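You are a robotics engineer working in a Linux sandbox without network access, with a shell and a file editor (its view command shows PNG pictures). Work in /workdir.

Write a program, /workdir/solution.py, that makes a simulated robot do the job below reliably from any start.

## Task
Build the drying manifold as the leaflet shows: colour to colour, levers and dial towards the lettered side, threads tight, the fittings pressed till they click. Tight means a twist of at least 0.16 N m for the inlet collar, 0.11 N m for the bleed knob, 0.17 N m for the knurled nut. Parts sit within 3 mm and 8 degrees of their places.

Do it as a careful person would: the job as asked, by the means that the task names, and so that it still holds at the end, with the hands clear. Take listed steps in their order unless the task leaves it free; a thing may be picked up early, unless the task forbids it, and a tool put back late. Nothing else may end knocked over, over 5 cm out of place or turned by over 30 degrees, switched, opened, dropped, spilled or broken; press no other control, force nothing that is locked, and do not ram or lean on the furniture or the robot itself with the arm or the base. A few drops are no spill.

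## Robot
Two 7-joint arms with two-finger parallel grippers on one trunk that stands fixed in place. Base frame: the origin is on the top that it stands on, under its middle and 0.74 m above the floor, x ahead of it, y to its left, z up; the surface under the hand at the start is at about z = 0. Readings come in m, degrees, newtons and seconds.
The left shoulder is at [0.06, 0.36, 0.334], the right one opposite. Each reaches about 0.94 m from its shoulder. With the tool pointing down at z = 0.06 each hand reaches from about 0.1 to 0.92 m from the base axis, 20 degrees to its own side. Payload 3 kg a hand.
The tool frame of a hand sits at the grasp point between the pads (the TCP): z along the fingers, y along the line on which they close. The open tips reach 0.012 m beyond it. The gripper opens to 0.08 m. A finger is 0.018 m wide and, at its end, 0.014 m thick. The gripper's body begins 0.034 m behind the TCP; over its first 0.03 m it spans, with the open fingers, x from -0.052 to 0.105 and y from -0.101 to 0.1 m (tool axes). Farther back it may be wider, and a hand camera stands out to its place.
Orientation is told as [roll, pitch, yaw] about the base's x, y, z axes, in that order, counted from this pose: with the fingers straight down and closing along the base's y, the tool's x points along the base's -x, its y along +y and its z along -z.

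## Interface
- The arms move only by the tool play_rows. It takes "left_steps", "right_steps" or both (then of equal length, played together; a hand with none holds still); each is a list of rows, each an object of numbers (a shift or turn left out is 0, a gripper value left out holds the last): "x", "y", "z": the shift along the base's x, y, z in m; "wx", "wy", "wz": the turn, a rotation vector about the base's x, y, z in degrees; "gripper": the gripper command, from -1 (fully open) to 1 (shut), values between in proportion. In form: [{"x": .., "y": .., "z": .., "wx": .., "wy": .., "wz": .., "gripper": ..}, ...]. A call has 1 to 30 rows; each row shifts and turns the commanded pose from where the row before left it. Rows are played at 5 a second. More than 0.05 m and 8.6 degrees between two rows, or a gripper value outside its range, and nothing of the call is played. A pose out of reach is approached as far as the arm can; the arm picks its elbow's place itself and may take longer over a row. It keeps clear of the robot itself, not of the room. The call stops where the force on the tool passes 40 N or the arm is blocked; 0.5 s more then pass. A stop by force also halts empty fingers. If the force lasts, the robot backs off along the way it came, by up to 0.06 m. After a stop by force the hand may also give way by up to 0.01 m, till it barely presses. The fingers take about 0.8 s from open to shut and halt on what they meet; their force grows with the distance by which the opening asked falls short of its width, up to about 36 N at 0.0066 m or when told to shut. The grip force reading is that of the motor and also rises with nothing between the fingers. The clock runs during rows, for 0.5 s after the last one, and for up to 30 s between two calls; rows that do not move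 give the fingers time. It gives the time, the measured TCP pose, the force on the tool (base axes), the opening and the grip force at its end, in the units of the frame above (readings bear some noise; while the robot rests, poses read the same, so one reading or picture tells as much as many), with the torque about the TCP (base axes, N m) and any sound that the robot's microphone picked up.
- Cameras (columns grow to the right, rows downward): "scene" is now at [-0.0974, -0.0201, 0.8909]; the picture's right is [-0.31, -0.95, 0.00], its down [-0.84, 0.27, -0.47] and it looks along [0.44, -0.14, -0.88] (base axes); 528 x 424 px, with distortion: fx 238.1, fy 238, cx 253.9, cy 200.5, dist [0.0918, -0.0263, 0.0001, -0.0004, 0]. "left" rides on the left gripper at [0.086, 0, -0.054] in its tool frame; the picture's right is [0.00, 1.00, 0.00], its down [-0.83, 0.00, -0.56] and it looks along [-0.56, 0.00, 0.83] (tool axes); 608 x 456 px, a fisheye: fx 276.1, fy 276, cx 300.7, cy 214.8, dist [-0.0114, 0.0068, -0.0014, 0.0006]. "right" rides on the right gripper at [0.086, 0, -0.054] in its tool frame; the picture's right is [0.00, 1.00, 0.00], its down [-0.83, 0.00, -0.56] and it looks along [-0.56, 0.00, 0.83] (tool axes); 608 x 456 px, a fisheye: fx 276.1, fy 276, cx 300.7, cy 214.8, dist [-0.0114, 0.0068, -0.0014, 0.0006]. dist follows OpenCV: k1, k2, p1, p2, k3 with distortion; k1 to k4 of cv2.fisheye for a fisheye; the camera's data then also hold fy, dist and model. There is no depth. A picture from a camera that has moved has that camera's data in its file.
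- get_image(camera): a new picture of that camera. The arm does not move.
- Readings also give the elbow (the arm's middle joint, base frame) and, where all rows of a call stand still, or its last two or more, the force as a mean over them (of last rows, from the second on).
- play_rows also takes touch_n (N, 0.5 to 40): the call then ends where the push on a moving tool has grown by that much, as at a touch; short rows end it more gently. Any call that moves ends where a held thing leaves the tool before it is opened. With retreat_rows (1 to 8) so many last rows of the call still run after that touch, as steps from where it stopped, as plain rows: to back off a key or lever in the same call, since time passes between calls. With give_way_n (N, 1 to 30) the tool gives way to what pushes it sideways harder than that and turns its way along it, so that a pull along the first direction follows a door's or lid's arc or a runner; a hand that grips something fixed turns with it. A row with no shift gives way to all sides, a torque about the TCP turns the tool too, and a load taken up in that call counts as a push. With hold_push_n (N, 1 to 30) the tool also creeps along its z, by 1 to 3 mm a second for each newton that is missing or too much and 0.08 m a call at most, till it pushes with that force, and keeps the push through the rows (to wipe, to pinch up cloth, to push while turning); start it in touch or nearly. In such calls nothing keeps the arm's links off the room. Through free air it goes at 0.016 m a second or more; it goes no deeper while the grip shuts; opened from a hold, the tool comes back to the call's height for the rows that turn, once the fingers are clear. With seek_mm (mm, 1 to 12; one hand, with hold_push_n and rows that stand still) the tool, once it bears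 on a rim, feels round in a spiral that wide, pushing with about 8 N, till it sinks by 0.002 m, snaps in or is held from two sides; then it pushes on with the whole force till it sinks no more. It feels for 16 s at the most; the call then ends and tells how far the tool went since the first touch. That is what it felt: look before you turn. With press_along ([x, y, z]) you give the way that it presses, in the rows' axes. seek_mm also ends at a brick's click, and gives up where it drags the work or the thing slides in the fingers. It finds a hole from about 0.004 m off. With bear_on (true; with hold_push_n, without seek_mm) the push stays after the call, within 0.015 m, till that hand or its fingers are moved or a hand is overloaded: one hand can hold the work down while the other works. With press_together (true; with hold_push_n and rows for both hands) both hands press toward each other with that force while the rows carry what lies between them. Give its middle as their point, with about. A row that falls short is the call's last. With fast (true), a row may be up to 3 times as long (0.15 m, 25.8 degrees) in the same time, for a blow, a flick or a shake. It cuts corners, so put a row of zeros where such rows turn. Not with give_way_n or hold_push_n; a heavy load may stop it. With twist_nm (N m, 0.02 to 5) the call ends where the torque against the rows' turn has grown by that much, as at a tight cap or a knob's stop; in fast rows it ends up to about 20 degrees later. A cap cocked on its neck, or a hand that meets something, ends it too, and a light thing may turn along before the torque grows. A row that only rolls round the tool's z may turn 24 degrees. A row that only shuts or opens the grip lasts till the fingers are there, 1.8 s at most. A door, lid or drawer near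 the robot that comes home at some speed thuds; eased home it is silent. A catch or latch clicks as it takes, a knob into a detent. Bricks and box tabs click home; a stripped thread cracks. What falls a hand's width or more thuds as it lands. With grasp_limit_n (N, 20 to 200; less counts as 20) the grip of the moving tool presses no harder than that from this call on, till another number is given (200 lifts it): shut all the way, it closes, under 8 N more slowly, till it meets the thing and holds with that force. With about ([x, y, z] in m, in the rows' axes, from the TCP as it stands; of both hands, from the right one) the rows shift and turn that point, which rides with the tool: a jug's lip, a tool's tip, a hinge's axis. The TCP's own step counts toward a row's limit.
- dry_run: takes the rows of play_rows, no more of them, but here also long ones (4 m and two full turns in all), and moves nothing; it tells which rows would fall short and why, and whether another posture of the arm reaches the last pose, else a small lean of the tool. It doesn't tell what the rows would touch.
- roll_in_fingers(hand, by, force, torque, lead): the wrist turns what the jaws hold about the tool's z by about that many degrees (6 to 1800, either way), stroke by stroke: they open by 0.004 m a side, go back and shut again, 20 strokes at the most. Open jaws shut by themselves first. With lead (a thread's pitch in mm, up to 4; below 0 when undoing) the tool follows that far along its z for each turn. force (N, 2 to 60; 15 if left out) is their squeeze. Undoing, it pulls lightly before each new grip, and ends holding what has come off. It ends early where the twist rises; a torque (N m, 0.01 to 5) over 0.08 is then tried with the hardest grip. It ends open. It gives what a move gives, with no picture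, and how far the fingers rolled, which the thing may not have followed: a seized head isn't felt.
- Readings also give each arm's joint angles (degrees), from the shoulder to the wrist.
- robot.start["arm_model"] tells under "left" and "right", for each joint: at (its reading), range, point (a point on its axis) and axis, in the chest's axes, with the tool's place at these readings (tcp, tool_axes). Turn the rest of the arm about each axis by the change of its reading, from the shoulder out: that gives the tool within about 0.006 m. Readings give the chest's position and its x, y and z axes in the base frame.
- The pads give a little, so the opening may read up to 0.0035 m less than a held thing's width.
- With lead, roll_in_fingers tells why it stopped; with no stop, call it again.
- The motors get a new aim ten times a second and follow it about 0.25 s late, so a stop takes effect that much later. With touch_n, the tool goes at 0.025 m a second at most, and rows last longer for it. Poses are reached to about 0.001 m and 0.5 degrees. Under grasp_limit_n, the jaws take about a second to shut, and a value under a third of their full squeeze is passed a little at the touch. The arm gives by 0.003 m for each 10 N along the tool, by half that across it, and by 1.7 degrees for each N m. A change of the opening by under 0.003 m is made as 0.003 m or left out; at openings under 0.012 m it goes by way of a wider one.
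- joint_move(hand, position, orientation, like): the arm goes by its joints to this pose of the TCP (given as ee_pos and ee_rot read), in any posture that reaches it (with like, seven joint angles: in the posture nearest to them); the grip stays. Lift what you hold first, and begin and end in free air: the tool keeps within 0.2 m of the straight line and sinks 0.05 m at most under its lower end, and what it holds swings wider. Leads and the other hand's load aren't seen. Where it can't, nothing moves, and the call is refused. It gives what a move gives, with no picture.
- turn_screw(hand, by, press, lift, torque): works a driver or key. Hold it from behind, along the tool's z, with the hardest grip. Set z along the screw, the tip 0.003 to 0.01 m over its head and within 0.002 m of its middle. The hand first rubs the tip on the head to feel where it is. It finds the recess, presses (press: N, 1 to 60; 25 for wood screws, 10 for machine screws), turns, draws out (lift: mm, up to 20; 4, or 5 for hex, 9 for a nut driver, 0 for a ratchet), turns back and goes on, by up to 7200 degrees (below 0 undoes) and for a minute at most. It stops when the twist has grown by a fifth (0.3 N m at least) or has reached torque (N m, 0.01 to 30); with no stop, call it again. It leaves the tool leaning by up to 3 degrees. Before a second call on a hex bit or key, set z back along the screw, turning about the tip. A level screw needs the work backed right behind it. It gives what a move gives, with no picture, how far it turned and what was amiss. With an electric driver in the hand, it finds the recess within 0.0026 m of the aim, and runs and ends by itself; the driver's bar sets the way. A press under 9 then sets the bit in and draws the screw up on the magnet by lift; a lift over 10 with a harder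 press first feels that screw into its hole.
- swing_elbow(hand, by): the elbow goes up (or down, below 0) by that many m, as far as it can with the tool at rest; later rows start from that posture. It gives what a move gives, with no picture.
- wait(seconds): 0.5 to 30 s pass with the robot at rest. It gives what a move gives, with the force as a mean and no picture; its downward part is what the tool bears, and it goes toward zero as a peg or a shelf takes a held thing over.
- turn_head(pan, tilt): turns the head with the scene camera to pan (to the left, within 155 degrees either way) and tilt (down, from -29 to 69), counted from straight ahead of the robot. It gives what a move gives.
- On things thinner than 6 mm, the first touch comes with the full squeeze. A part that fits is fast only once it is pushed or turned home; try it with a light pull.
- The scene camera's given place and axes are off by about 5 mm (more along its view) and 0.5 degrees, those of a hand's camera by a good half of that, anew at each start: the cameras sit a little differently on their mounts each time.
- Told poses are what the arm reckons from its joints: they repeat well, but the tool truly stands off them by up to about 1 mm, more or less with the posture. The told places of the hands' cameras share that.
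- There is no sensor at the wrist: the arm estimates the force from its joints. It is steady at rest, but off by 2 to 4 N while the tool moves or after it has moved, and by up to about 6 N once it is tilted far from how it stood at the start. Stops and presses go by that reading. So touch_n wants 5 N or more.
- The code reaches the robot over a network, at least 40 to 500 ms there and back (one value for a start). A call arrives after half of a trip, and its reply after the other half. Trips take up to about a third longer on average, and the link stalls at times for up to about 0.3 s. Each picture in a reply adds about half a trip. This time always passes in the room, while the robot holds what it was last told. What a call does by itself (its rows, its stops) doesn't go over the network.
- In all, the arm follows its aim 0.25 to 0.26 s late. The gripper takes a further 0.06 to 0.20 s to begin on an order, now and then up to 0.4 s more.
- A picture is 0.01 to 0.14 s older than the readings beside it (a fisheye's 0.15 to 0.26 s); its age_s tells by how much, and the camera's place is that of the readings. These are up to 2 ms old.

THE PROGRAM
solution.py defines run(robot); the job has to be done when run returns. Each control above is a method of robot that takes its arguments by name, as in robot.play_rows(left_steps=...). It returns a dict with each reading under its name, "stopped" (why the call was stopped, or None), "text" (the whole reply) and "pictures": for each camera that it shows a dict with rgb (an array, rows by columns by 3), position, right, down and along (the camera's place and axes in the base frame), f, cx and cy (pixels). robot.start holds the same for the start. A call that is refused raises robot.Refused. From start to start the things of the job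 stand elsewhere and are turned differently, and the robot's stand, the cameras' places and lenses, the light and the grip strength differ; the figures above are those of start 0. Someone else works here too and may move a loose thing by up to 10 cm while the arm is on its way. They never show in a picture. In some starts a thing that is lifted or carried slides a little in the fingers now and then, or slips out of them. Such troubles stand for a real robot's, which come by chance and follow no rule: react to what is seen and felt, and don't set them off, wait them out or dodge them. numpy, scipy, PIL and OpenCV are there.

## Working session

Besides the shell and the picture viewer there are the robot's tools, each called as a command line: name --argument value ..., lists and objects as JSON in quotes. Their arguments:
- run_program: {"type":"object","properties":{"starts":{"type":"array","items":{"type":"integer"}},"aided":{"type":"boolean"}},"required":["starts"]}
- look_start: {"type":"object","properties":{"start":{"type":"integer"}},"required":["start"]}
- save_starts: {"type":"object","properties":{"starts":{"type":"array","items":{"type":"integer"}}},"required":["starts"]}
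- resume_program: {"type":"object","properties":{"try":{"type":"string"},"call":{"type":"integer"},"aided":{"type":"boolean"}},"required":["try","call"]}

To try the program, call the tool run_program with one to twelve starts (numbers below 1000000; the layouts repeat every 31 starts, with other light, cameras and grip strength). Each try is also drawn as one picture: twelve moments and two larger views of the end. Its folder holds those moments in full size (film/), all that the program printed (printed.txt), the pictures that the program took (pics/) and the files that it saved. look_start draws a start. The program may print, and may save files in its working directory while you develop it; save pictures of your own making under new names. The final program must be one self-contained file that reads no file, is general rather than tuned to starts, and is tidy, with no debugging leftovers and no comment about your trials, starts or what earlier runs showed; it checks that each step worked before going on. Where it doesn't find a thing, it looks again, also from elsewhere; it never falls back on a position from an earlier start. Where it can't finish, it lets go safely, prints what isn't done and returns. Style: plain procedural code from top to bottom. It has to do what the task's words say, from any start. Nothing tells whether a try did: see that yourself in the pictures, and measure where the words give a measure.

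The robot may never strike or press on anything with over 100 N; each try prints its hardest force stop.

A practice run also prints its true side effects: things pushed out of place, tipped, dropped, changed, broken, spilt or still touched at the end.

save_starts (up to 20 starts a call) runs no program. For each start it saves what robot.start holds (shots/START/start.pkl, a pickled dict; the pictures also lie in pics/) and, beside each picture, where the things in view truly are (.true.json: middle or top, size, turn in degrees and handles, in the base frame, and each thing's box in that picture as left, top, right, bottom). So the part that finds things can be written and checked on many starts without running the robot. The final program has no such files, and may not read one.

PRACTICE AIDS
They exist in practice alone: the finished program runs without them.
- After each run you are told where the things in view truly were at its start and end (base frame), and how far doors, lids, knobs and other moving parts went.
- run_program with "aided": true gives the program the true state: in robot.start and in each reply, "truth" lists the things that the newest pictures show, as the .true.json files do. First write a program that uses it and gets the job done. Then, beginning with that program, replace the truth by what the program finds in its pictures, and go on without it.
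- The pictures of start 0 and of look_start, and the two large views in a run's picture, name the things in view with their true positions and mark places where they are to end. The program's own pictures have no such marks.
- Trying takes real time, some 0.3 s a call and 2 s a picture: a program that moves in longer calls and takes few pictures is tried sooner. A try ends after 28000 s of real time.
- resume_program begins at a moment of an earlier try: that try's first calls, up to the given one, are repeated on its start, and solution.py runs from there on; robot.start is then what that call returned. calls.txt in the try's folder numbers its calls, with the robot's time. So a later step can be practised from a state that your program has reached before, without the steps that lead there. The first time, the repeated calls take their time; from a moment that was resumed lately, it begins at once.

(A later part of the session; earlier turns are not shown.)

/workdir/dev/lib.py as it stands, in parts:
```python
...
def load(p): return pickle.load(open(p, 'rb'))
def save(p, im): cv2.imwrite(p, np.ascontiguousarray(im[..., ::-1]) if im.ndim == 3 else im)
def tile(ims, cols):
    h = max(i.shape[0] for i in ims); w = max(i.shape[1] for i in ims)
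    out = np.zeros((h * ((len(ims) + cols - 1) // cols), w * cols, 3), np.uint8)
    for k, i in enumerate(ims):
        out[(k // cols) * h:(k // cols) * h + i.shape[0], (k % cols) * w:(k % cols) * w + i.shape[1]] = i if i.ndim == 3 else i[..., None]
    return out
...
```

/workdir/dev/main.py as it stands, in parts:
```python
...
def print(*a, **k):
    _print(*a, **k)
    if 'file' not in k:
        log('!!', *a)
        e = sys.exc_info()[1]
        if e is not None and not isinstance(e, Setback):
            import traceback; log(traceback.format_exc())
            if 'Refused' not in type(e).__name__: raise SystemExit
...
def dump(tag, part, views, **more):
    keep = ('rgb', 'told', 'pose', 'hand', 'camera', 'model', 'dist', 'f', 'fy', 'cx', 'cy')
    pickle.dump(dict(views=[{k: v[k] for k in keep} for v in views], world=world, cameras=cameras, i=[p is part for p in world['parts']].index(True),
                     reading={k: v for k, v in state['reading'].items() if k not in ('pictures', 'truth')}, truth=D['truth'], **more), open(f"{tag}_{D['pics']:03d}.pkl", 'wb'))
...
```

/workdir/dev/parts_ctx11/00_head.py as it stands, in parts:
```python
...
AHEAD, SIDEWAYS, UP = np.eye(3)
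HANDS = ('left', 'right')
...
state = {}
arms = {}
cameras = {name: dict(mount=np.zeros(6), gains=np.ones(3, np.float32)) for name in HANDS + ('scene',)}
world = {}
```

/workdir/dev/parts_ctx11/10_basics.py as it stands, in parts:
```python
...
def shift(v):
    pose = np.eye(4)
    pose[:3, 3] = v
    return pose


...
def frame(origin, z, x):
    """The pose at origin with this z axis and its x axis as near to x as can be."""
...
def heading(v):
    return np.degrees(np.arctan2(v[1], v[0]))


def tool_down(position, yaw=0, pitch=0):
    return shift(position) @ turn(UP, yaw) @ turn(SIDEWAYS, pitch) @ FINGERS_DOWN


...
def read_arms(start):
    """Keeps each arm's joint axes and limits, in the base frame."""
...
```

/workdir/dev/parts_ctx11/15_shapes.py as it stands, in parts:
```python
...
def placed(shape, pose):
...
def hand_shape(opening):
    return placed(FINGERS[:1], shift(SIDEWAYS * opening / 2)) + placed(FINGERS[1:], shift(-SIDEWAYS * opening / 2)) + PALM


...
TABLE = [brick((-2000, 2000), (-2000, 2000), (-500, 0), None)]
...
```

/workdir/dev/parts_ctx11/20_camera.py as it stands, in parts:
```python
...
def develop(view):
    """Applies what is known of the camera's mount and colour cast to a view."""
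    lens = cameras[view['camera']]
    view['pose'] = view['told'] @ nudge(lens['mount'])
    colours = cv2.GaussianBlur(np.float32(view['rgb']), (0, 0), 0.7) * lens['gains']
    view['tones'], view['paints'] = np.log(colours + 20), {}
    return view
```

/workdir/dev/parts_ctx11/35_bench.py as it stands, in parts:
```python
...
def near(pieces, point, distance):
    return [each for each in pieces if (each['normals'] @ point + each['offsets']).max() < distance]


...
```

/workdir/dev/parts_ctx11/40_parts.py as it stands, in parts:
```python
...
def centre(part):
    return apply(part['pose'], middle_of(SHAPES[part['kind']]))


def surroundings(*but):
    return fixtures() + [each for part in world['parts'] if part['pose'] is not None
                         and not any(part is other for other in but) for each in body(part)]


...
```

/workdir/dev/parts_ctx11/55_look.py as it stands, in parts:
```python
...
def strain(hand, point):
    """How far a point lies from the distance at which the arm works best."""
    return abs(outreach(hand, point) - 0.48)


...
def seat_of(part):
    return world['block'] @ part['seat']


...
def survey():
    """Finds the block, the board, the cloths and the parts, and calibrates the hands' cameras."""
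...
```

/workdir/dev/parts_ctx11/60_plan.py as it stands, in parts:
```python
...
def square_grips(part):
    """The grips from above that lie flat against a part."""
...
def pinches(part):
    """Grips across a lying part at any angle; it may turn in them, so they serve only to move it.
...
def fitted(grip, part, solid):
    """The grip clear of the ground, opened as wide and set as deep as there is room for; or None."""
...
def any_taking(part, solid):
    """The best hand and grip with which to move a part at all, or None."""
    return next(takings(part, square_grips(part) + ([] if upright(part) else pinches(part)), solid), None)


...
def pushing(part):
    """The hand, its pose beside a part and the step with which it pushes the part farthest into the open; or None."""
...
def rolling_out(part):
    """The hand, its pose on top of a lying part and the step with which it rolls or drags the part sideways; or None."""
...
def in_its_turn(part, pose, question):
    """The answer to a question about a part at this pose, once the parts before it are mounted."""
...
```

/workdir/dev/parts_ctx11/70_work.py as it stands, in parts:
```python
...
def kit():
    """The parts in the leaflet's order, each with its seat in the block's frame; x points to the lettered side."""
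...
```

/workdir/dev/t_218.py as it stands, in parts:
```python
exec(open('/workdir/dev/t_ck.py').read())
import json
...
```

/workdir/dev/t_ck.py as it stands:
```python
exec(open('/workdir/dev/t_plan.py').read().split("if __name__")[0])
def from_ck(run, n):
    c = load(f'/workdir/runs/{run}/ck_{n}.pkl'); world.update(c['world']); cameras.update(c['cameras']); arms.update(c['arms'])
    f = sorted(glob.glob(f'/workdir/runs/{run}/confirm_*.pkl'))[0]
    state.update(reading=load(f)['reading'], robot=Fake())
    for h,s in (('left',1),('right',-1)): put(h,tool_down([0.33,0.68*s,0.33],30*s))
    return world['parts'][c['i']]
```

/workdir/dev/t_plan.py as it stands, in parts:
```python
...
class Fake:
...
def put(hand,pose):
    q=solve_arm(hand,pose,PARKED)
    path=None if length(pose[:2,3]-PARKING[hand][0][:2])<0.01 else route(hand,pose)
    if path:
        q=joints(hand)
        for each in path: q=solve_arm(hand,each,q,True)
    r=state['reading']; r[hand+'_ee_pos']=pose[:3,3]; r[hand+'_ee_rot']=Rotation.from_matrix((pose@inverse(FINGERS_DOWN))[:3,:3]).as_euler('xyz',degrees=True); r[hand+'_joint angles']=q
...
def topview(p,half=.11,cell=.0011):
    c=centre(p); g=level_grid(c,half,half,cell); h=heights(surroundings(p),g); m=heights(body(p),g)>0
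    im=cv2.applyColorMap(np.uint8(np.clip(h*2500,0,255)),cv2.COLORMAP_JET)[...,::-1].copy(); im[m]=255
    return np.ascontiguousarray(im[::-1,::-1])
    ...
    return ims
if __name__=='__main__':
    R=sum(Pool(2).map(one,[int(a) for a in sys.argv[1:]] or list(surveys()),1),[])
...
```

```bash
cd /workdir && cat > dev/ends.py <<'EOF'
import cv2,numpy as np,glob,sys,os,json
ims=[]
for d in sorted(glob.glob(f'/workdir/runs/{sys.argv[1]}_start*')):
    fs=sorted([f for f in glob.glob(d+'/pics/*.png') if 'scene' not in f],key=lambda f:int(os.path.basename(f).split('_')[0]))
    im=cv2.imread(fs[-int(sys.argv[2]) if len(sys.argv)>2 else -1])[40:420,60:548]
    cv2.putText(im,d[-8:],(5,20),0,0.7,(0,255,255),2); ims.append(im)
while len(ims)%4: ims.append(ims[0]*0)
cv2.imwrite('/tmp/a.png',np.vstack([np.hstack(ims[i:i+4]) for i in range(0,len(ims),4)]))
EOF
python dev/ends.py 038; cat dev/parts/55_look.py
```

```text
# ---------------------------------------------------------------- looking

CAMERA_AT = np.array([0.086, 0, -0.054])
CAMERA_ALONG = np.array([-0.56, 0, 0.83])


def strain(hand, point):
    """How far a point lies from the distance at which the arm works best."""
    return abs(outreach(hand, point) - 0.48)


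def look_from(hand, eye, yaw, pitch):
    """A view from as near to eye as the arm gets, or None."""
    pose = tool_down(eye, yaw, pitch) @ shift(-CAMERA_AT)
    inward = unit(np.r_[0.42, 0.25 if hand == 'left' else -0.25, pose[2, 3]] - pose[:3, 3])
    for step in np.arange(0, 0.15, 0.02):
        path = route(hand, shift(inward * step) @ pose)
        if path:
            move(hand, path, 0.08)
            return photograph(hand)
    return None


def look_at(point, count=2, first_yaw=0, side=0 * UP):
    """Close views of a point from ways that differ, by choice from this side of it."""
    screens = [each for each in surroundings() if not near([each], point, 0.012)] + placed(BLOCK_BODY, world['block'])
    ring = point + np.array([(0, 0, 0), (0.02, 0, 0), (-0.02, 0, 0), (0, 0.02, 0), (0, -0.02, 0)])
    options = []
    for hand, yaw, pitch, distance in itertools.product(
            HANDS, range(first_yaw, first_yaw + 360, 30), range(-30, 46, 15), (0.17, 0.21, 0.26, 0.31)):
        pose = tool_down(point, yaw, pitch) @ shift(-CAMERA_AT - CAMERA_ALONG * distance)
        eye = apply(pose, CAMERA_AT)
        if lift_needed(hand_shape(0.08), pose) < 0.012:
            hidden = (cast(screens, eye, unit(ring - eye))[1] < length(ring - eye) - 5 * MM).sum()
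            way = unit(eye - point)
            cost = hidden + 20 * distance + abs(pitch - 5) / 20 + 6 * strain(hand, backed(pose, 0.2)[:3, 3]) - 4 * way @ side
            options.append((cost, hand, pose, way))
    views, ways = [], []
    for _, hand, pose, way in sorted(options, key=lambda option: option[0])[:250]:
        if len(views) < count and all(angle_between(way, other) > 40 for other in ways) and route(hand, pose):
            park(OTHER[hand])
            path = route(hand, pose)
            if path and move(hand, path, 0.08):
                views.append(photograph(hand))
                ways.append(way)
    return views


def seat_of(part):
    return world['block'] @ part['seat']


def place_block(block):
    """Notes the block's pose; what sits in it goes along."""
    for part in world['parts']:
        if part['seater'] and part['pose'] is not None:
            part['pose'] = block @ inverse(world['block']) @ part['pose']
    world['block'] = block


def sight_block(views, screens):
    """Fits the block's pose anew; if it has been shifted far, searches for it round its old place."""
    block, give = world['block'], (3 * MM, 3 * MM, 1e-6, 1e-3, 1e-3, 1.5)
    for _ in range(2):
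        block = refine(BLOCK_FACE, block, views, screens, give, (8, 5, 3, 2.5))
        if likeness(BLOCK_FACE, block, views, screens)[0] > 0.35:
            place_block(refine(BLOCK_FACE[1:], block, views, screens, give, (5, 3, 2.5)))
            return
        block = search(BLOCK_FACE, [block @ turn(UP, yaw) for yaw in range(-8, 9, 2)], views, screens, 0.03, 3 * MM)[0][1]
    raise Setback('the block is not where it was')


# The survey's views: ahead and aside of the board's middle, height, yaw and pitch; the first two see the cloths.
SURVEY = [(0.14, 0.37, 0.28, 90, 25), (0.08, 0.37, 0.28, 90, 25), (0.07, 0.27, 0.24, 0, 20), (-0.08, 0.27, 0.24, 0, 34),
          (-0.085, 0.08, 0.24, 0, 34), (0.085, 0.08, 0.24, 0, 15), (0.05, 0.06, 0.21, 80, 15), (0.05, 0.13, 0.21, -90, 5)]


def sweep(hand, stations):
    """One hand's views over its half of the board."""
    side = 1 if hand == 'left' else -1
    park(OTHER[hand])
    views = [look_from(hand, world['board'][:3, 3] * (1, 1, 0) + (x, side * y, z), side * yaw, pitch)
             for x, y, z, yaw, pitch in stations]
    return [view for view in views if view]


def survey():
    """Finds the block, the board, the cloths and the parts, and calibrates the hands' cameras."""
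    for hand in HANDS:
        hoist(hand)
        park(hand)
    found = sight_kit(photograph('scene'))
    require(found, 'the block is not in sight')
    place_block(found[0])
    world['board'] = found[1]
    views = {hand: sweep(hand, SURVEY) for hand in HANDS}
    for hand in HANDS:
        place_block(calibrate(hand, views[hand], found[0]))
    both = views['left'] + views['right']
    sight_block(both, [])
    world['board'] = refine(BOARD, world['board'], both, placed(BLOCK_BODY, world['block']),
                            (0.01, 0.01, 1e-6, 1e-3, 1e-3, 2), (16, 10, 6, 3))
    world.update(cloths=[], misses=[])
    world['cloths'] = [each for hand in HANDS for each in find_cloths(views[hand][:2])]
    for part in world['parts']:
        if part['pose'] is not None and not part['seater']:
            part.update(last=centre(part), pose=None)
    find_parts(both, world['board'][:3, 3] + 0.02 * AHEAD, 0.3, 0.4, toppled=False)


def refit(part, pose, views):
    """The pose near this one at which the views show a part, with its likeness."""
    kind, spot = part['kind'], apply(pose, middle_of(SHAPES[part['kind']]))
    screens = near(surroundings(part), spot, 0.09)
    pose = settle(SHAPES[kind], pose, views, screens)
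    found = best_at(kind, spot, views, screens, True)
    return likeliest([(belief(kind, pose, views, screens), pose)] + [found] * int(found[0] > SURE))


def confirm(part, views):
    """Fits a part and its neighbours anew, as they may have rolled; it loses its pose if the views don't show it there."""
    spot, pose, others = centre(part), part['pose'], neighbours(part, 0.1)
    part.update(pose=None, last=spot)
    for other in others:
        before = likeness(SHAPES[other['kind']], other['pose'], views, near(surroundings(other), centre(other), 0.09))[0]
        score, moved = refit(other, other['pose'], views) if before < 0.5 else (0, None)
        if score > max(SURE, before + 0.1) and not overlaps(other, moved):
            other['pose'] = moved
    score, pose = refit(part, pose, views)
    if score > (FAINT if part['set_down'] else SURE) and not overlaps(part, pose):
        part.update(pose=pose, score=score)
    else:
        part['set_down'] = False
        world['misses'].append(spot)


def locate(part):
    """Looks closely at a part; if it isn't where it was seen last, looks for it nearby and then everywhere."""
    for search_round in range(3):
        if part['pose'] is None and search_round < 2 and part['last'] is not None:
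            find_parts(look_at(part['last'], 3, 15 * search_round), part['last'], 0.15, 0.15)
        if part['pose'] is None:
            views = [view for hand in HANDS for view in sweep(hand, SURVEY[2:])]
            find_parts(views, world['board'][:3, 3] + 0.02 * AHEAD, 0.36, 0.45)
        views = [] if part['pose'] is None else look_at(centre(part), 2, 15 * search_round)
        if views:
            confirm(part, views)
        if part['pose'] is not None:
            return
    raise Setback('not found')
```

View /tmp/a.png

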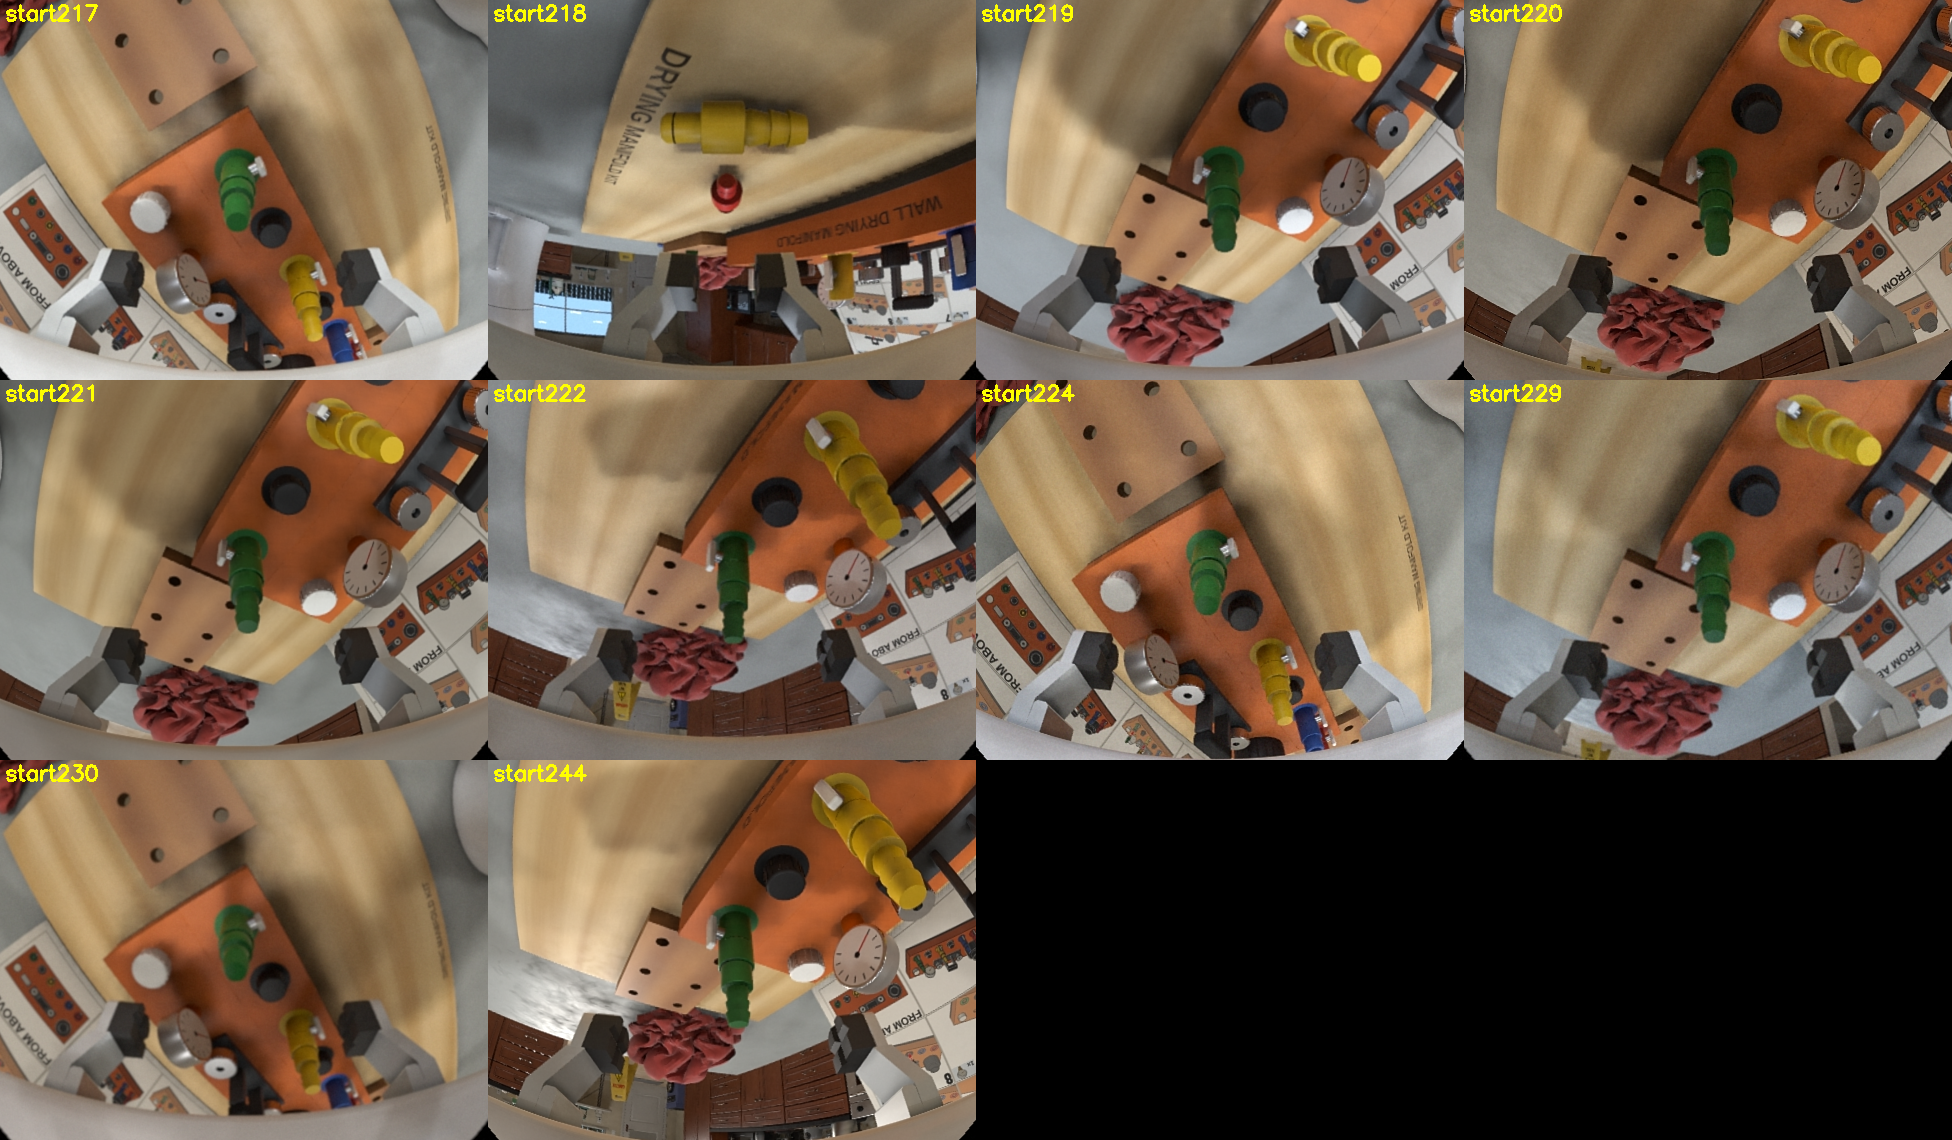

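```bash
cd /workdir && python - <<'EOF'
import cv2,numpy as np,glob,os,json
d='/workdir/runs/038_start222'
fs=sorted([f for f in glob.glob(d+'/pics/*.png')],key=lambda f:int(os.path.basename(f).split('_')[0]))
print([os.path.basename(f)[:-4] for f in fs])
EOF
awk '{if($2-p>14) printf "%s:%.0f:%s ", $1, $2-p, substr($4,1,4); p=$2} END{print ""}' runs/038_start222/calls.txt; grep -n "scene" runs/038_start222/calls.txt | head
```

```text
['000_scene', '000_left', '000_right', '008_scene', '012_left', '015_left', '019_left', '022_left', '026_left', '029_left', '033_left', '037_left', '043_right', '047_right', '050_right', '054_right', '057_right', '061_right', '064_right', '068_right', '077_right', '082_right', '090_right', '117_left', '122_left', '128_left', '133_left', '138_left', '159_left', '163_left', '178_left', '182_left', '194_left', '198_left', '209_left', '213_left', '224_left', '229_left', '236_scene', '239_left', '242_left', '245_left', '248_left', '252_left', '255_left', '258_left', '261_left', '267_right', '270_right', '273_right', '276_right', '279_right', '282_right', '285_right', '289_right', '295_left', '299_left', '311_left', '315_left', '326_left', '330_left', '347_right', '351_right', '357_right', '361_right', '366_right', '388_right', '392_right', '397_right', '402_right', '407_right', '428_right', '432_right', '437_right', '443_right', '448_right', '470_right', '474_right', '486_right', '491_right', '502_right', '506_right', '518_right', '522_right', '530_scene', '533_left', '536_left', '539_left', '542_left', '545_left', '548_left', '551_left', '554_left', '559_right', '562_right', '566_right', '569_right', '572_right', '575_right', '578_right', '581_right', '586_right', '590_right', '601_right', '605_right', '617_right', '621_right', '633_right', '637_right',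 '645_left', '657_left', '664_left', '669_left', '678_right', '687_right', '701_right', '709_left', '718_right', '731_right', '784_right', '789_left', '793_left', '799_left', '811_left', '818_left', '823_left', '827_left', '833_left', '845_left', '972_left', '976_left', '981_left', '990_left', '1006_right', '1007_left', '1021_right', '1147_right', '1151_right', '1157_left', '1166_right', '1178_right', '1262_right', '1268_left', '1272_left', '1284_left', '1299_right', '1300_left', '1315_right', '1326_right', '1330_right', '1337_left', '1344_right', '1357_right', '1370_left', '1371_right', '1385_left', '1393_left', '1397_left', '1401_left', '1408_left', '1422_right', '1423_left', '1438_right', '1446_right', '1452_left', '1456_left', '1463_left', '1484_left', '1488_left', '1498_left', '1512_right', '1513_left', '1527_right', '1536_right', '1541_left', '1545_left', '1553_left', '1566_left', '1570_left', '1578_left', '1602_left', '1606_left', '1617_left', '1630_right', '1631_left', '1645_right', '1653_right', '1657_right', '1661_right', '1667_right', '1681_left', '1682_right', '1696_left', '1705_left', '1709_left', '1714_right', '1720_left', '1732_left', '1741_left', '1746_right', '1751_right', '1757_right', '1782_left', '1786_left', '1798_left', '1812_right', '1813_left', '1827_right', '1835_right', '1839_right', '1844_right', '1853_right', '1868_right', '1872_right', '1881_right', '1924_left', '1931_right', '1943_left', '1958_right', '1959_left', '1973_right', '1981_right', '1985_right', '1989_right', '2000_right', '2004_right', '2016_right', '2020_right', '2031_right', '2035_right', '2042_scene', '2045_left', '2048_left', '2051_left', '2054_left', '2057_left', '2060_left', '2063_left', '2066_left', '2071_right', '2074_right', '2077_right', '2080_right', '2083_right', '2086_right',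 '2089_right', '2092_right', '2096_right', '2100_right', '2106_right', '2123_right', '2127_right', '2137_right', '2159_right', '2166_left', '2179_right', '2192_left', '2193_right', '2207_left', '2215_left', '2221_right', '2225_right', '2231_right', '2244_left', '2245_right', '2260_left', '2268_left', '2272_left', '2276_left', '2280_left', '2284_left', '2288_left', '2294_right', '2299_left', '2303_left']
58:30:dry_ 255:30:dry_ 534:30:dry_ 2020:30:dry_ 
```

View /workdir/runs/038_start222/film.png

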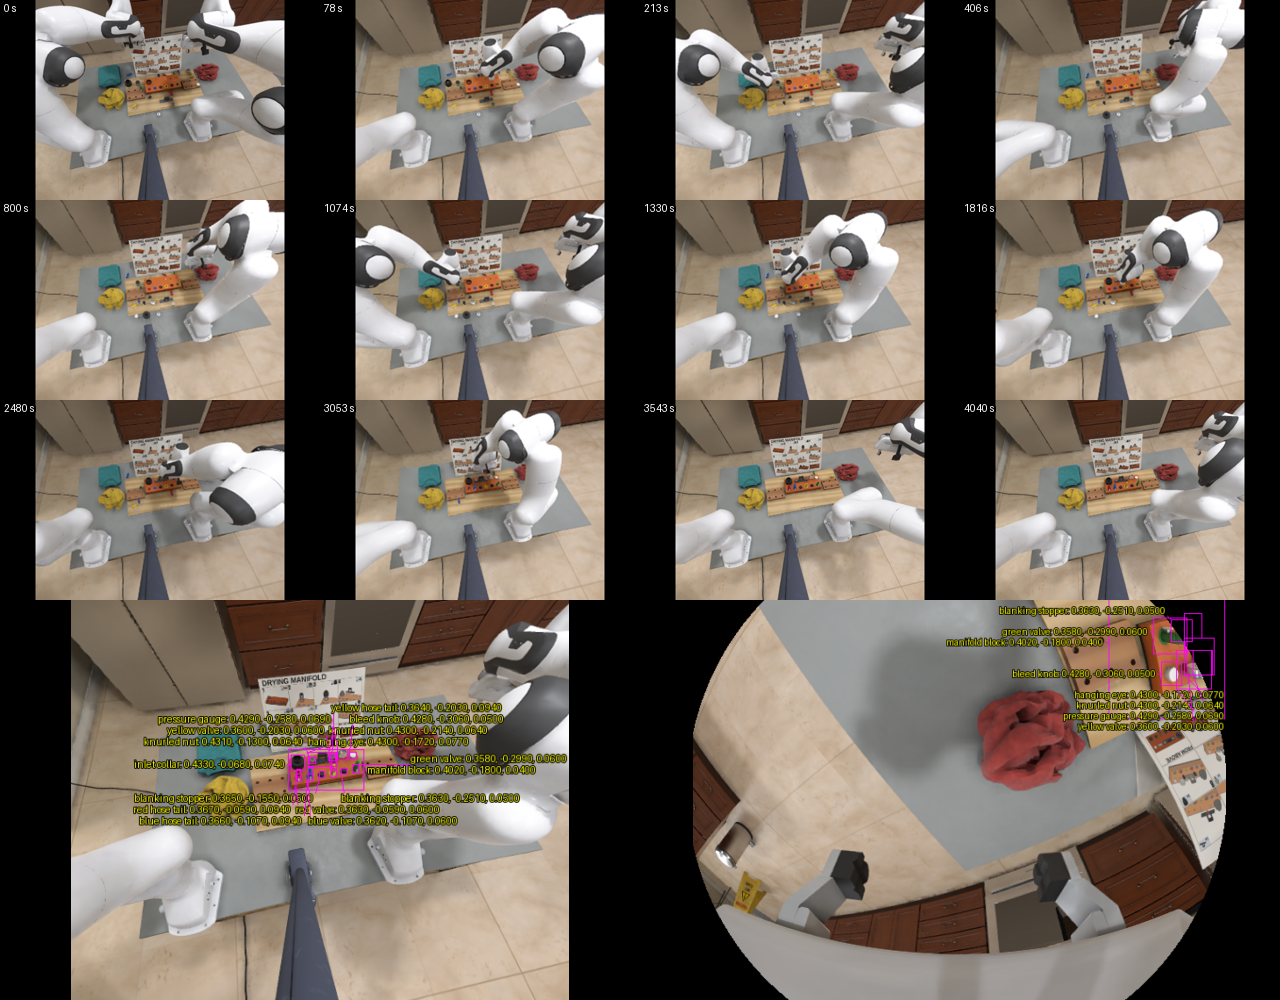

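```bash
cd /workdir && cat > dev/mont.py <<'EOF'
import cv2,numpy as np,glob,sys
ims=[]
for n in sys.argv[2:]:
    im=cv2.imread(glob.glob(f'/workdir/runs/{sys.argv[1]}/pics/{int(n):03d}_*.png')[0])[40:400,80:530].copy()
    cv2.putText(im,n,(5,20),0,0.7,(0,255,255),2); ims.append(im)
while len(ims)%4: ims.append(ims[0]*0)
cv2.imwrite('/tmp/a.png',np.vstack([np.hstack(ims[i:i+4]) for i in range(0,len(ims),4)]))
EOF
python dev/mont.py 038_start222 122 128 159 163 428 437 470 474 2031 2096 2106 2127; grep -n "^def find_cloths" -A32 dev/parts/35_bench.py; grep -n "^def fixtures" -A8 dev/parts/*.py
```

```text
83:def find_cloths(pair):
84-    """Convex pieces round the large coloured things beside the board, from two views taken side by side."""
85-    grid = level_grid(pair[0]['pose'][:3, 3] * (1, 1, 0), 0.26, 0.2, 4 * MM)
86-    greys = [view['tones'].mean(axis=2) for view in pair]
87-    details = [cv2.GaussianBlur(grey, (0, 0), 1.5) - cv2.GaussianBlur(grey, (0, 0), 6) for grey in greys]
88-    levels, unlike = np.arange(0, 0.11, 3 * MM), []
89-    for level in levels:
90-        one, two = gathered(pair, details, grid + UP * level).filled(0)
91-        alike, first, second = (cv2.GaussianBlur(product, (0, 0), 3) for product in (one * two, one * one, two * two))
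92-        unlike.append(1 - alike / np.sqrt(first * second + 1e-10))
93-    grid[..., 2] = levels[cv2.medianBlur(np.uint8(np.argmin(unlike, axis=0)), 7)]
94-    colour = gathered(pair, [painted(view, 'coloured') for view in pair], grid)
95-    rich = (colour.filled(0).min(axis=0) > 128) & (heights(fixtures(), grid) == 0)
96-    count, labels = cv2.connectedComponents(cv2.morphologyEx(np.uint8(rich), cv2.MORPH_OPEN, np.ones((9, 9))))
97-    grid[..., 2] *= cv2.erode(np.uint8(~colour.mask.any(axis=0)), np.ones((11, 11)))
98-    tops = [grid[labels == label] + UP * MM for label in range(1, count)]
99-    return [piece(np.vstack([top, top * (1, 1, 0)]) / MM, None) for top in tops]
dev/parts/35_bench.py:54:def fixtures():
dev/parts/35_bench.py-55-    """Everything that stands on the table, but for the parts."""
dev/parts/35_bench.py-56-    return (placed(BOARD + LEAFLET, world['board']) + placed(BLOCK, world['block']) + world['cloths']
dev/parts/35_bench.py-57-            + [each for hand in HANDS for each in placed(ARM_FOOT, shift(arms[hand]['points'][0] * (1, 1, 0)))])
dev/parts/35_bench.py-58-
dev/parts/35_bench.py-59-
dev/parts/35_bench.py-60-def near(pieces, point, distance):
dev/parts/35_bench.py-61-    return [each for each in pieces if (each['normals'] @ point + each['offsets']).max() < distance]
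dev/parts/35_bench.py-62-
```

View /tmp/a.png

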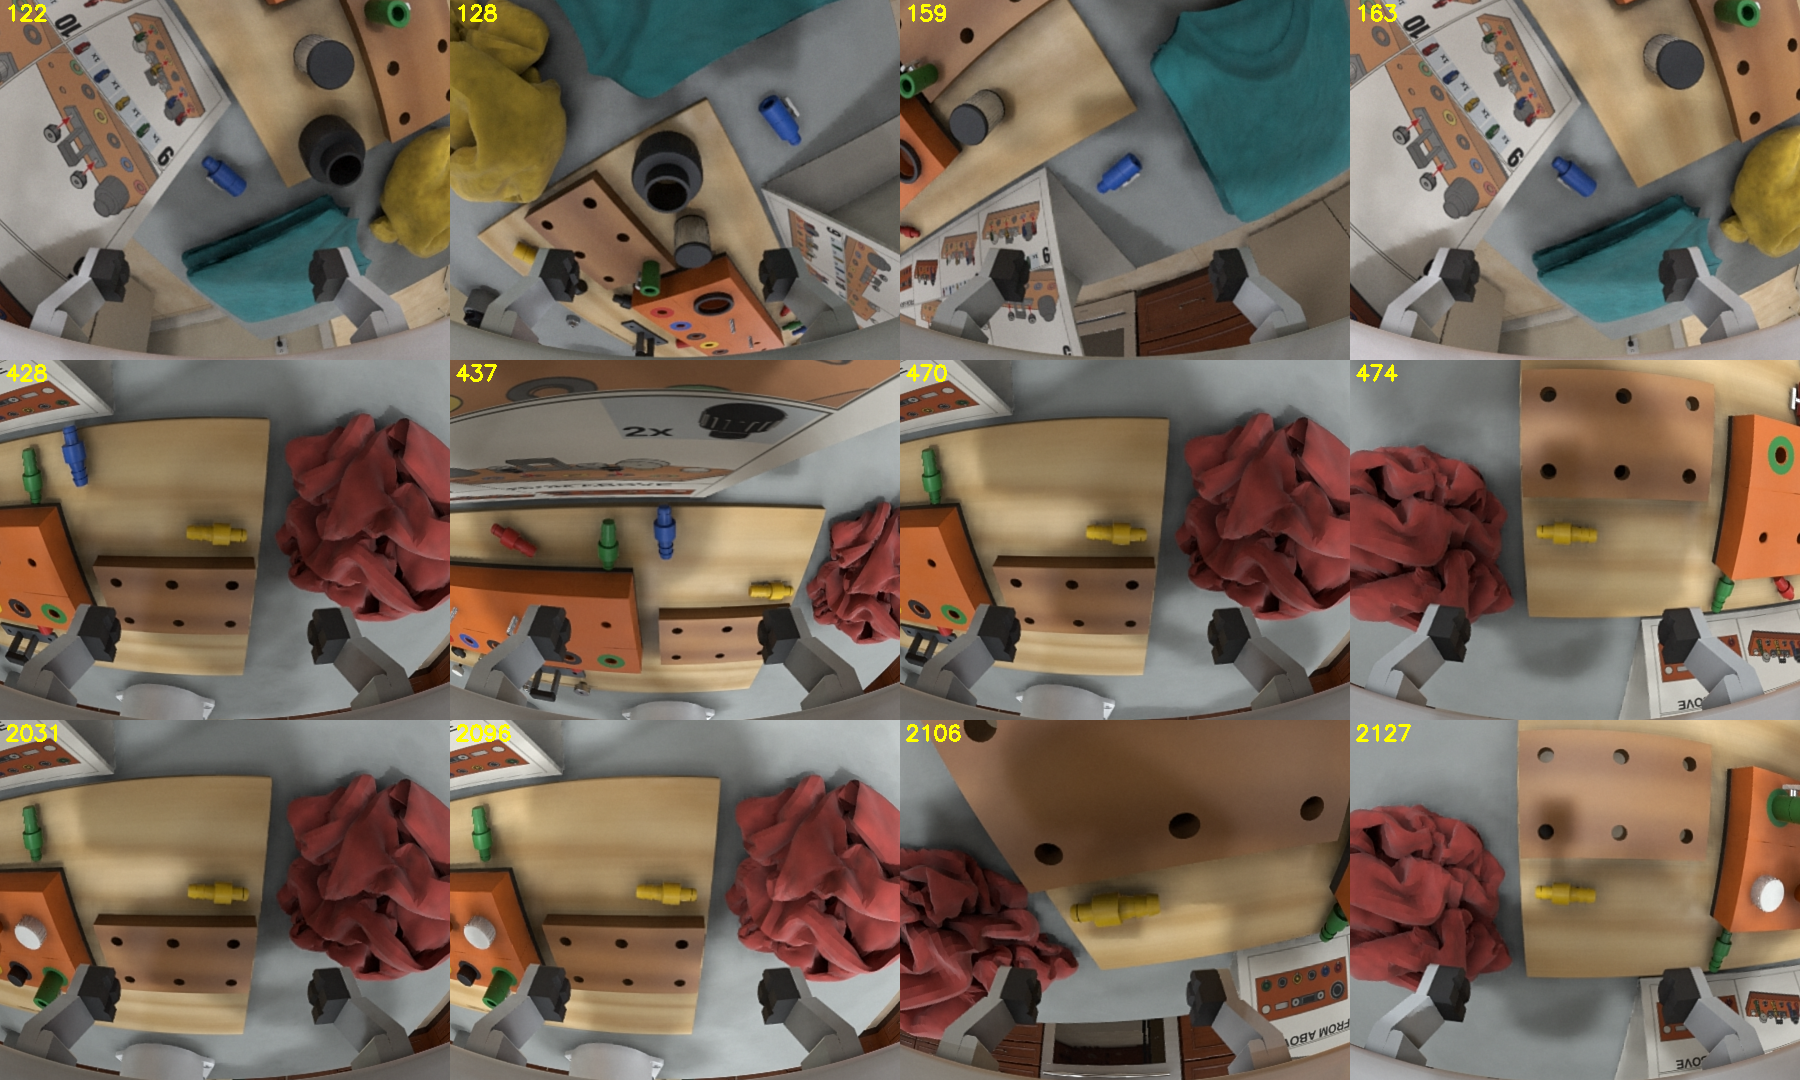

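```bash
cd /workdir && sed -n 1,200p dev/parts/20_camera.py | grep -n "^def photograph" -A26; cat dev/lib.py | head -40; sed -n 1,82p dev/parts/35_bench.py
```

```text
27:def photograph(camera):
28-    view = dict(state['robot'].get_image(camera=camera)['pictures'][camera], camera=camera)
29-    view['told'] = shift(view['position'])
30-    view['told'][:3, :3] = np.stack([view['right'], view['down'], view['along']], axis=1)
31-    view['hand'] = placed(hand_shape(width(camera))[:3], tool(camera)) if camera in HANDS else []
32-    return develop(view)
33-
34-
35-# Each paint: its hue and how far that may stray, its ranges of saturation and brightness, the weight of its
36-# edges, and how it stands out: by its colour, by being darker, or by any contrast.
37-PAINTS = {
38-    'red': (0, 10, (0.48, 2), (0.1, 9), 1, 'colour'),
39-    'yellow': (45, 9, (0.62, 2), (0.15, 9), 1, 'colour'),
40-    'green': (125, 40, (0.3, 2), (0.08, 9), 1, 'colour'),
41-    'blue': (222, 25, (0.36, 2), (0.1, 9), 1, 'colour'),
42-    'orange': (18, 8, (0.58, 2), (0.15, 9), 1, 'colour'),
43-    'wood': (37, 9, (0.24, 0.6), (0.2, 9), 1, 'colour'),
44-    'rack': (25, 6, (0.35, 0.66), (0.15, 9), 0.5, 'contrast'),
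45-    'brass': (42, 12, (0.62, 2), (0.12, 9), 1.5, 'colour'),
46-    'coloured': (0, 999, (0.3, 2), (0.05, 9), 1, 'colour'),
47-    'black': (0, 999, (-1, 0.5), (-1, 0.33), 1, 'darker'),
48-    'slate': (0, 999, (-1, 0.35), (-1, 0.55), 1, 'contrast'),
49-    'steel': (0, 999, (-1, 0.27), (0.14, 9), 1, 'contrast'),
50-    'white': (0, 999, (-1, 0.2), (0.4, 9), 1, 'contrast'),
51-    'pleats': (0, 999, (-1, 0.45), (0.15, 9), 0.5, 'contrast'),
52-    'lever': (0, 999, (-1, 0.4), (0.15, 9), 0.7, 'contrast'),
53-    'face': (0, 999, (-1, 0.7), (0.14, 9), 0.7, 'contrast'),
import glob, pickle, sys, os, re, time
for _f in sorted(glob.glob('/workdir/dev/parts/*.py')):
    exec(compile(open(_f).read(), _f, 'exec'))
def surveys():
    out = {}
    for f in sorted(glob.glob('/workdir/runs/*/survey.pkl')):
        if '/010_' in f: continue
        out[int(re.search(r'start(\d+)', f).group(1))] = f
    return dict(sorted(out.items()))
def load(p): return pickle.load(open(p, 'rb'))
def save(p, im): cv2.imwrite(p, np.ascontiguousarray(im[..., ::-1]) if im.ndim == 3 else im)
def tile(ims, cols):
    h = max(i.shape[0] for i in ims); w = max(i.shape[1] for i in ims)
    out = np.zeros((h * ((len(ims) + cols - 1) // cols), w * cols, 3), np.uint8)
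    for k, i in enumerate(ims):
        out[(k // cols) * h:(k // cols) * h + i.shape[0], (k % cols) * w:(k % cols) * w + i.shape[1]] = i if i.ndim == 3 else i[..., None]
    return out
def crop(view, centre, half, zoom, image=None):
    c = project(view, np.array(centre, float))
    M = np.array([[zoom, 0, (half - c[0]) * zoom], [0, zoom, (half - c[1]) * zoom]])
    return cv2.warpAffine(view['rgb'] if image is None else image, M, (int(2 * half * zoom),) * 2, flags=cv2.INTER_CUBIC), M
def label(im, text):
    cv2.putText(im, text, (2, 11), 0, 0.4, (0, 0, 0), 3); cv2.putText(im, text, (2, 11), 0, 0.4, (255, 255, 0), 1); return im
def draw(im, M, view, shape, pose, colour=(0, 255, 0), screens=()):
    _, px, n, p, _ = marks(shape, pose, view, screens, size_of(shape) / 25)
    for q in px @ M[:, :2].T + M[:, 2]: cv2.circle(im, tuple(np.int32(q * 16)), 10, colour, -1, cv2.LINE_AA, 4)
    return im
def fresh(d):
    for c in cameras.values(): c['mount'] = np.zeros(6); c['gains'] = np.ones(3, np.float32)
    world.update(cloths=[], parts=[], misses=[])
    for v in d['views']:
        if 'hand' not in v: v['hand'] = placed(hand_shape(v['opening'])[:3], v['tool']) if v['camera'] in HANDS else []
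        develop(v)
    state['reading'] = d['start']; read_arms(d['start'])
np.set_printoptions(suppress=True, linewidth=200, precision=2)
def cached(k):
    d = load(surveys()[k]); fresh(d); c = load(f'/workdir/dev/cache/{k}.pkl')
    cameras.update(c['cameras']); world.update(block=c['block'], board=c['board'])
    for v in d['views']: develop(v)
    return d


# ---------------------------------------------------------------- the block, the board and what stands round them

def level_grid(middle, half_x, half_y, cell):
    xs, ys = np.arange(-half_x, half_x, cell), np.arange(-half_y, half_y, cell)
    return middle + np.stack(np.broadcast_arrays(xs[:, None], ys[None], 0), axis=-1)


def balance_on_wood(views, block):
    beside = [(x, y, BOARD_TOP - BLOCK_TOP) for x in (-0.11, -0.095, 0.095, 0.11) for y in np.arange(-0.3, 0.3, 0.01)]
    balance(views, apply(block, beside), (170, 144, 104))


def sight_kit(view):
    """The rough poses of the block and the board in the head's picture, or None."""
    table = level_grid(np.array([0.42, 0, BLOCK_TOP]), 0.3, 0.65, 4 * MM)
    balance([view], table[::5, ::5].reshape(-1, 3), (135, 135, 128))
    orange = cv2.GaussianBlur(np.float32(sample(painted(view, 'orange'), project(view, table))), (0, 0), 14)
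    middle = table.reshape(-1, 3)[orange.argmax()]
    score, block = search(BLOCK_FACE, [shift(middle) @ turn(UP, yaw) for yaw in range(0, 360, 4)],
                          [view], [], 0.06, 5 * MM)[0]
    if score < 0.35:
        return None
    block = refine(BLOCK_FACE, block, [view], [], (0.01, 0.01, 1e-6, 1e-3, 1e-3, 4), (3, 2, 2))
    balance_on_wood([view], block)
    beneath = [shift([block[0, 3], block[1, 3], BOARD_TOP]) @ turn(UP, yaw) @ shift(-0.03 * AHEAD) for yaw in range(-40, 41, 2)]
    board = search(BOARD, beneath, [view], placed(BLOCK_BODY, block), 0.06, 5 * MM)[0][1]
    return block, refine(BOARD, board, [view], placed(BLOCK_BODY, block), (0.01, 0.01, 1e-6, 1e-3, 1e-3, 2), (3, 2, 2))


def calibrate(hand, views, block):
    """Finds the hand camera's colour cast and true mount from its views of the block; gives the block's pose."""
    balance_on_wood(views, block)
    block = search(BLOCK_FACE, [block @ turn(UP, yaw) for yaw in (-3, -1.5, 0, 1.5, 3)], views, [], 0.024, 3 * MM)[0][1]
    give, drift = np.array([5 * MM] * 3 + [0.6] * 3 + [0.01, 0.01, 0.7 * MM, 0.1, 0.1, 3, 1]), np.zeros(13)

    def mounted(unknowns):
        return [dict(view, pose=view['told'] @ nudge(unknowns)) for view in views]

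    def residual(unknowns):
        return np.concatenate([misfit(view, block @ nudge(unknowns[6:]), each) + unknowns[12] * each[3]
                               for view, each in zip(mounted(unknowns), found)])

    for reach in (9, 7, 5, 3, 2.5, 2.5):
        found = [edges(BLOCK_FACE, block @ nudge(drift[6:]), view, [], reach) for view in mounted(drift)]
        drift = drift + solve(lambda step: residual(drift + step), give, drift)
    cameras[hand]['mount'] = drift[:6]
    for view in views:
        develop(view)
    return block @ nudge(drift[6:])


def fixtures():
    """Everything that stands on the table, but for the parts."""
    return (placed(BOARD + LEAFLET, world['board']) + placed(BLOCK, world['block']) + world['cloths']
            + [each for hand in HANDS for each in placed(ARM_FOOT, shift(arms[hand]['points'][0] * (1, 1, 0)))])


def near(pieces, point, distance):
    return [each for each in pieces if (each['normals'] @ point + each['offsets']).max() < distance]


def heights(pieces, points):
    """The height of the topmost piece over each point; 0 where there is only the table."""
    top = np.zeros(points.shape[:-1])
    for each in pieces:
        low, high = each['corners'].min(axis=0), each['corners'].max(axis=0)
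        over = (points[..., 0] >= low[0]) & (points[..., 0] <= high[0]) & (points[..., 1] >= low[1]) & (points[..., 1] <= high[1])
        rise = each['normals'][:, 2:] + 1e-9
        level = -(each['normals'][:, :2] @ points[over][:, :2].T + each['offsets'][:, None]) / rise
        upper = np.where(rise > 0, level, 9).min(axis=0)
        top[over] = np.maximum(top[over], upper * (upper > np.where(rise < 0, level, -9).max(axis=0)))
    return top


def gathered(views, images, points):
    """What each view's image shows at these points, masked where the view doesn't show them."""
    hidden = [~in_sight(view, points.reshape(-1, 3)).reshape(points.shape[:-1]) for view in views]
    return np.ma.array([np.float32(sample(image, project(view, points))) for view, image in zip(views, images)], mask=hidden)
```

save_starts --starts '[222]'

```text
shots/222: start.pkl, pics/000_scene.true.json, pics/000_right.true.json, pics/000_left.true.json
```

```bash
cd /workdir && export OMP_NUM_THREADS=1 OPENBLAS_NUM_THREADS=1 && cat > dev/t_rep.py <<'EOF'
exec(open('/workdir/dev/t_ck.py').read())
import json
def picture(run,n):
    f=glob.glob(f'/workdir/runs/{run}/pics/{n:03d}_*.png')[0]; cam=f[:-4].split('_')[-1]
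    v=json.load(open(f[:-4]+'.json')); v.update(rgb=np.ascontiguousarray(cv2.imread(f)[...,::-1]),camera=cam)
    v['told']=shift(v['position']); v['told'][:3,:3]=np.stack([v['right'],v['down'],v['along']],axis=1)
    r,d,a=(np.array(v[k]) for k in ('right','down','along'))
    T=frame(0*UP,-0.56*d+0.83*a,-0.83*d-0.56*a); T[:3,3]=v['position']-T[:3,:3]@[0.086,0,-0.054]
    v['hand']=placed(hand_shape(0.08)[:3],T) if cam in HANDS else []
    return develop(v)
def replay(run,start,first):
    s=load(f'/workdir/shots/{start}/start.pkl'); state.update(reading=s,robot=Fake()); read_arms(s)
    for h,k in (('left',1),('right',-1)): put(h,tool_down([0.33,0.68*k,0.33],30*k))
    ns=sorted(int(os.path.basename(f).split('_')[0]) for f in glob.glob(f'/workdir/runs/{run}/pics/*.png')); ns=[n for n in ns if n>=first]
    g=globals(); g.update(hoist=lambda h:0,park=lambda h:0,photograph=lambda c:picture(run,ns.pop(0)),look_from=lambda *a:picture(run,ns.pop(0)))
    world.update(parts=kit(),cloths=[]); survey()
if __name__=='__main__':
    replay('038_start222',222,int(sys.argv[1]))
    pickle.dump(dict(world=world,cameras=cameras,arms=arms),open(f'/tmp/w{sys.argv[1]}.pkl','wb'))
    for c in world['cloths']: print(c['corners'].min(0),c['corners'].max(0))
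    ims=[]
    for i in (10,15):
        p=world['parts'][i]; print(p['kind'],centre(p),p['score'])
        t=any_taking(p,surroundings(p)); print(t and (t[0],t[1]['cost']), in_its_turn(p,p['pose'],easy_to_take))
        ims.append(topview(p,.2,.001))
    save(f'/tmp/a{sys.argv[1]}.png',tile(ims,2))
EOF
(python dev/t_rep.py 8 > /tmp/o1 2>&1 & python dev/t_rep.py 2042 > /tmp/o2 2>&1; wait); cat /tmp/o1 /tmp/o2; python -c "
import cv2,numpy as np
cv2.imwrite('/tmp/a.png',np.hstack([cv2.imread('/tmp/a8.png'),cv2.imread('/tmp/a2042.png')]))"
```

```text
[0.3  0.15 0.  ] [0.45 0.3  0.08]
[0.48 0.17 0.  ] [0.69 0.35 0.08]
[ 0.38 -0.68  0.  ] [ 0.54 -0.52  0.09]
blue valve [0.58 0.09 0.01] 0.8635341874850238
None False
yellow tail [ 0.44 -0.46  0.02] 0.605495398974329
None False
[0.31 0.15 0.  ] [0.45 0.3  0.08]
[0.48 0.17 0.  ] [0.69 0.35 0.08]
[ 0.37 -0.68  0.  ] [ 0.54 -0.52  0.08]
Traceback (most recent call last):
  File "/workdir/dev/t_rep.py", line 23, in <module>
    p=world['parts'][i]; print(p['kind'],centre(p),p['score'])
                                         ~~~~~~^^^
  File "/workdir/dev/parts/40_parts.py", line 30, in centre
    return apply(part['pose'], middle_of(SHAPES[part['kind']]))
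  File "/workdir/dev/parts/10_basics.py", line 47, in apply
    return np.asarray(points, float) @ pose[:3, :3].T + pose[:3, 3]
                                       ~~~~^^^^^^^^
TypeError: 'NoneType' object is not subscriptable[ WARN:0@0.025] global loadsave.cpp:275 findDecoder imread_('/tmp/a2042.png'): can't open/read file: check file path/integrity
Traceback (most recent call last):
  File "<string>", line 3, in <module>
    cv2.imwrite('/tmp/a.png',np.hstack([cv2.imread('/tmp/a8.png'),cv2.imread('/tmp/a2042.png')]))
                             ~~~~~~~~~^^^^^^^^^^^^^^^^^^^^^^^^^^^^^^^^^^^^^^^^^^^^^^^^^^^^^^^^^^
ValueError: all the input arrays must have same number of dimensions, but the array at index 0 has 3 dimension(s) and the array at index 1 has 1 dimension(s)
```

```bash
cd /workdir && export OMP_NUM_THREADS=1 OPENBLAS_NUM_THREADS=1 && cat > dev/t_222.py <<'EOF'
exec(open('/workdir/dev/t_rep.py').read().split("if __name__=='__main__':\n    replay")[0])
s=load('/workdir/shots/222/start.pkl'); state.update(reading=s,robot=Fake()); read_arms(s)
for h,k in (('left',1),('right',-1)): put(h,tool_down([0.33,0.68*k,0.33],30*k))
c=load('/tmp/w8.pkl'); world.update(c['world']); cameras.update(c['cameras'])
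print({h:arms[h]['points'][0] for h in HANDS}, world['board'][:3,3], heading(world['board'][:3,0]))
P=world['parts']
for i in (10,15):
    p=P[i]
    for p2 in P[:i]:
        if p2['pose'] is not None: p2['pose']=seat_of(p2)
    for name,cl in (('as is',world['cloths']),('none',[])):
        keep=world['cloths']; world['cloths']=cl
        solid=near(surroundings(p),centre(p),0.25)+TABLE
        gs=square_grips(p)+pinches(p); fs=[f for f in (fitted(g,p,solid) for g in gs) if f]
        t=any_taking(p,surroundings(p))
        print(p['kind'],name,len(gs),len(fs),[round(f['cost']+f['risk'],1) for f in sorted(fs,key=lambda f:f['cost']+f['risk'])[:5]],t and (t[0],round(t[1]['cost'],1)),'roll',rolling_out(p) is not None,'push',pushing(p) is not None,{h:round(strain(h,centre(p)),2) for h in HANDS})
        world['cloths']=keep
EOF
python dev/t_222.py; cp /tmp/a8.png /tmp/a.png
```

```text
{'left': array([0.06, 0.36, 0.33]), 'right': array([ 0.06, -0.36,  0.33])} [ 0.39 -0.18  0.01] 0.09789932385121922
blue valve as is 1190 0 [] None roll False push True {'left': np.float64(0.11), 'right': np.float64(0.21)}
blue valve none 1190 14 [np.float64(7.9), np.float64(7.9), np.float64(8.0), np.float64(8.0), np.float64(10.3)] ('left', np.float64(9.2)) roll False push True {'left': np.float64(0.11), 'right': np.float64(0.21)}
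yellow tail as is 1156 0 [] None roll False push False {'left': np.float64(0.42), 'right': np.float64(0.09)}
yellow tail none 1156 0 [] None roll False push False {'left': np.float64(0.42), 'right': np.float64(0.09)}
```

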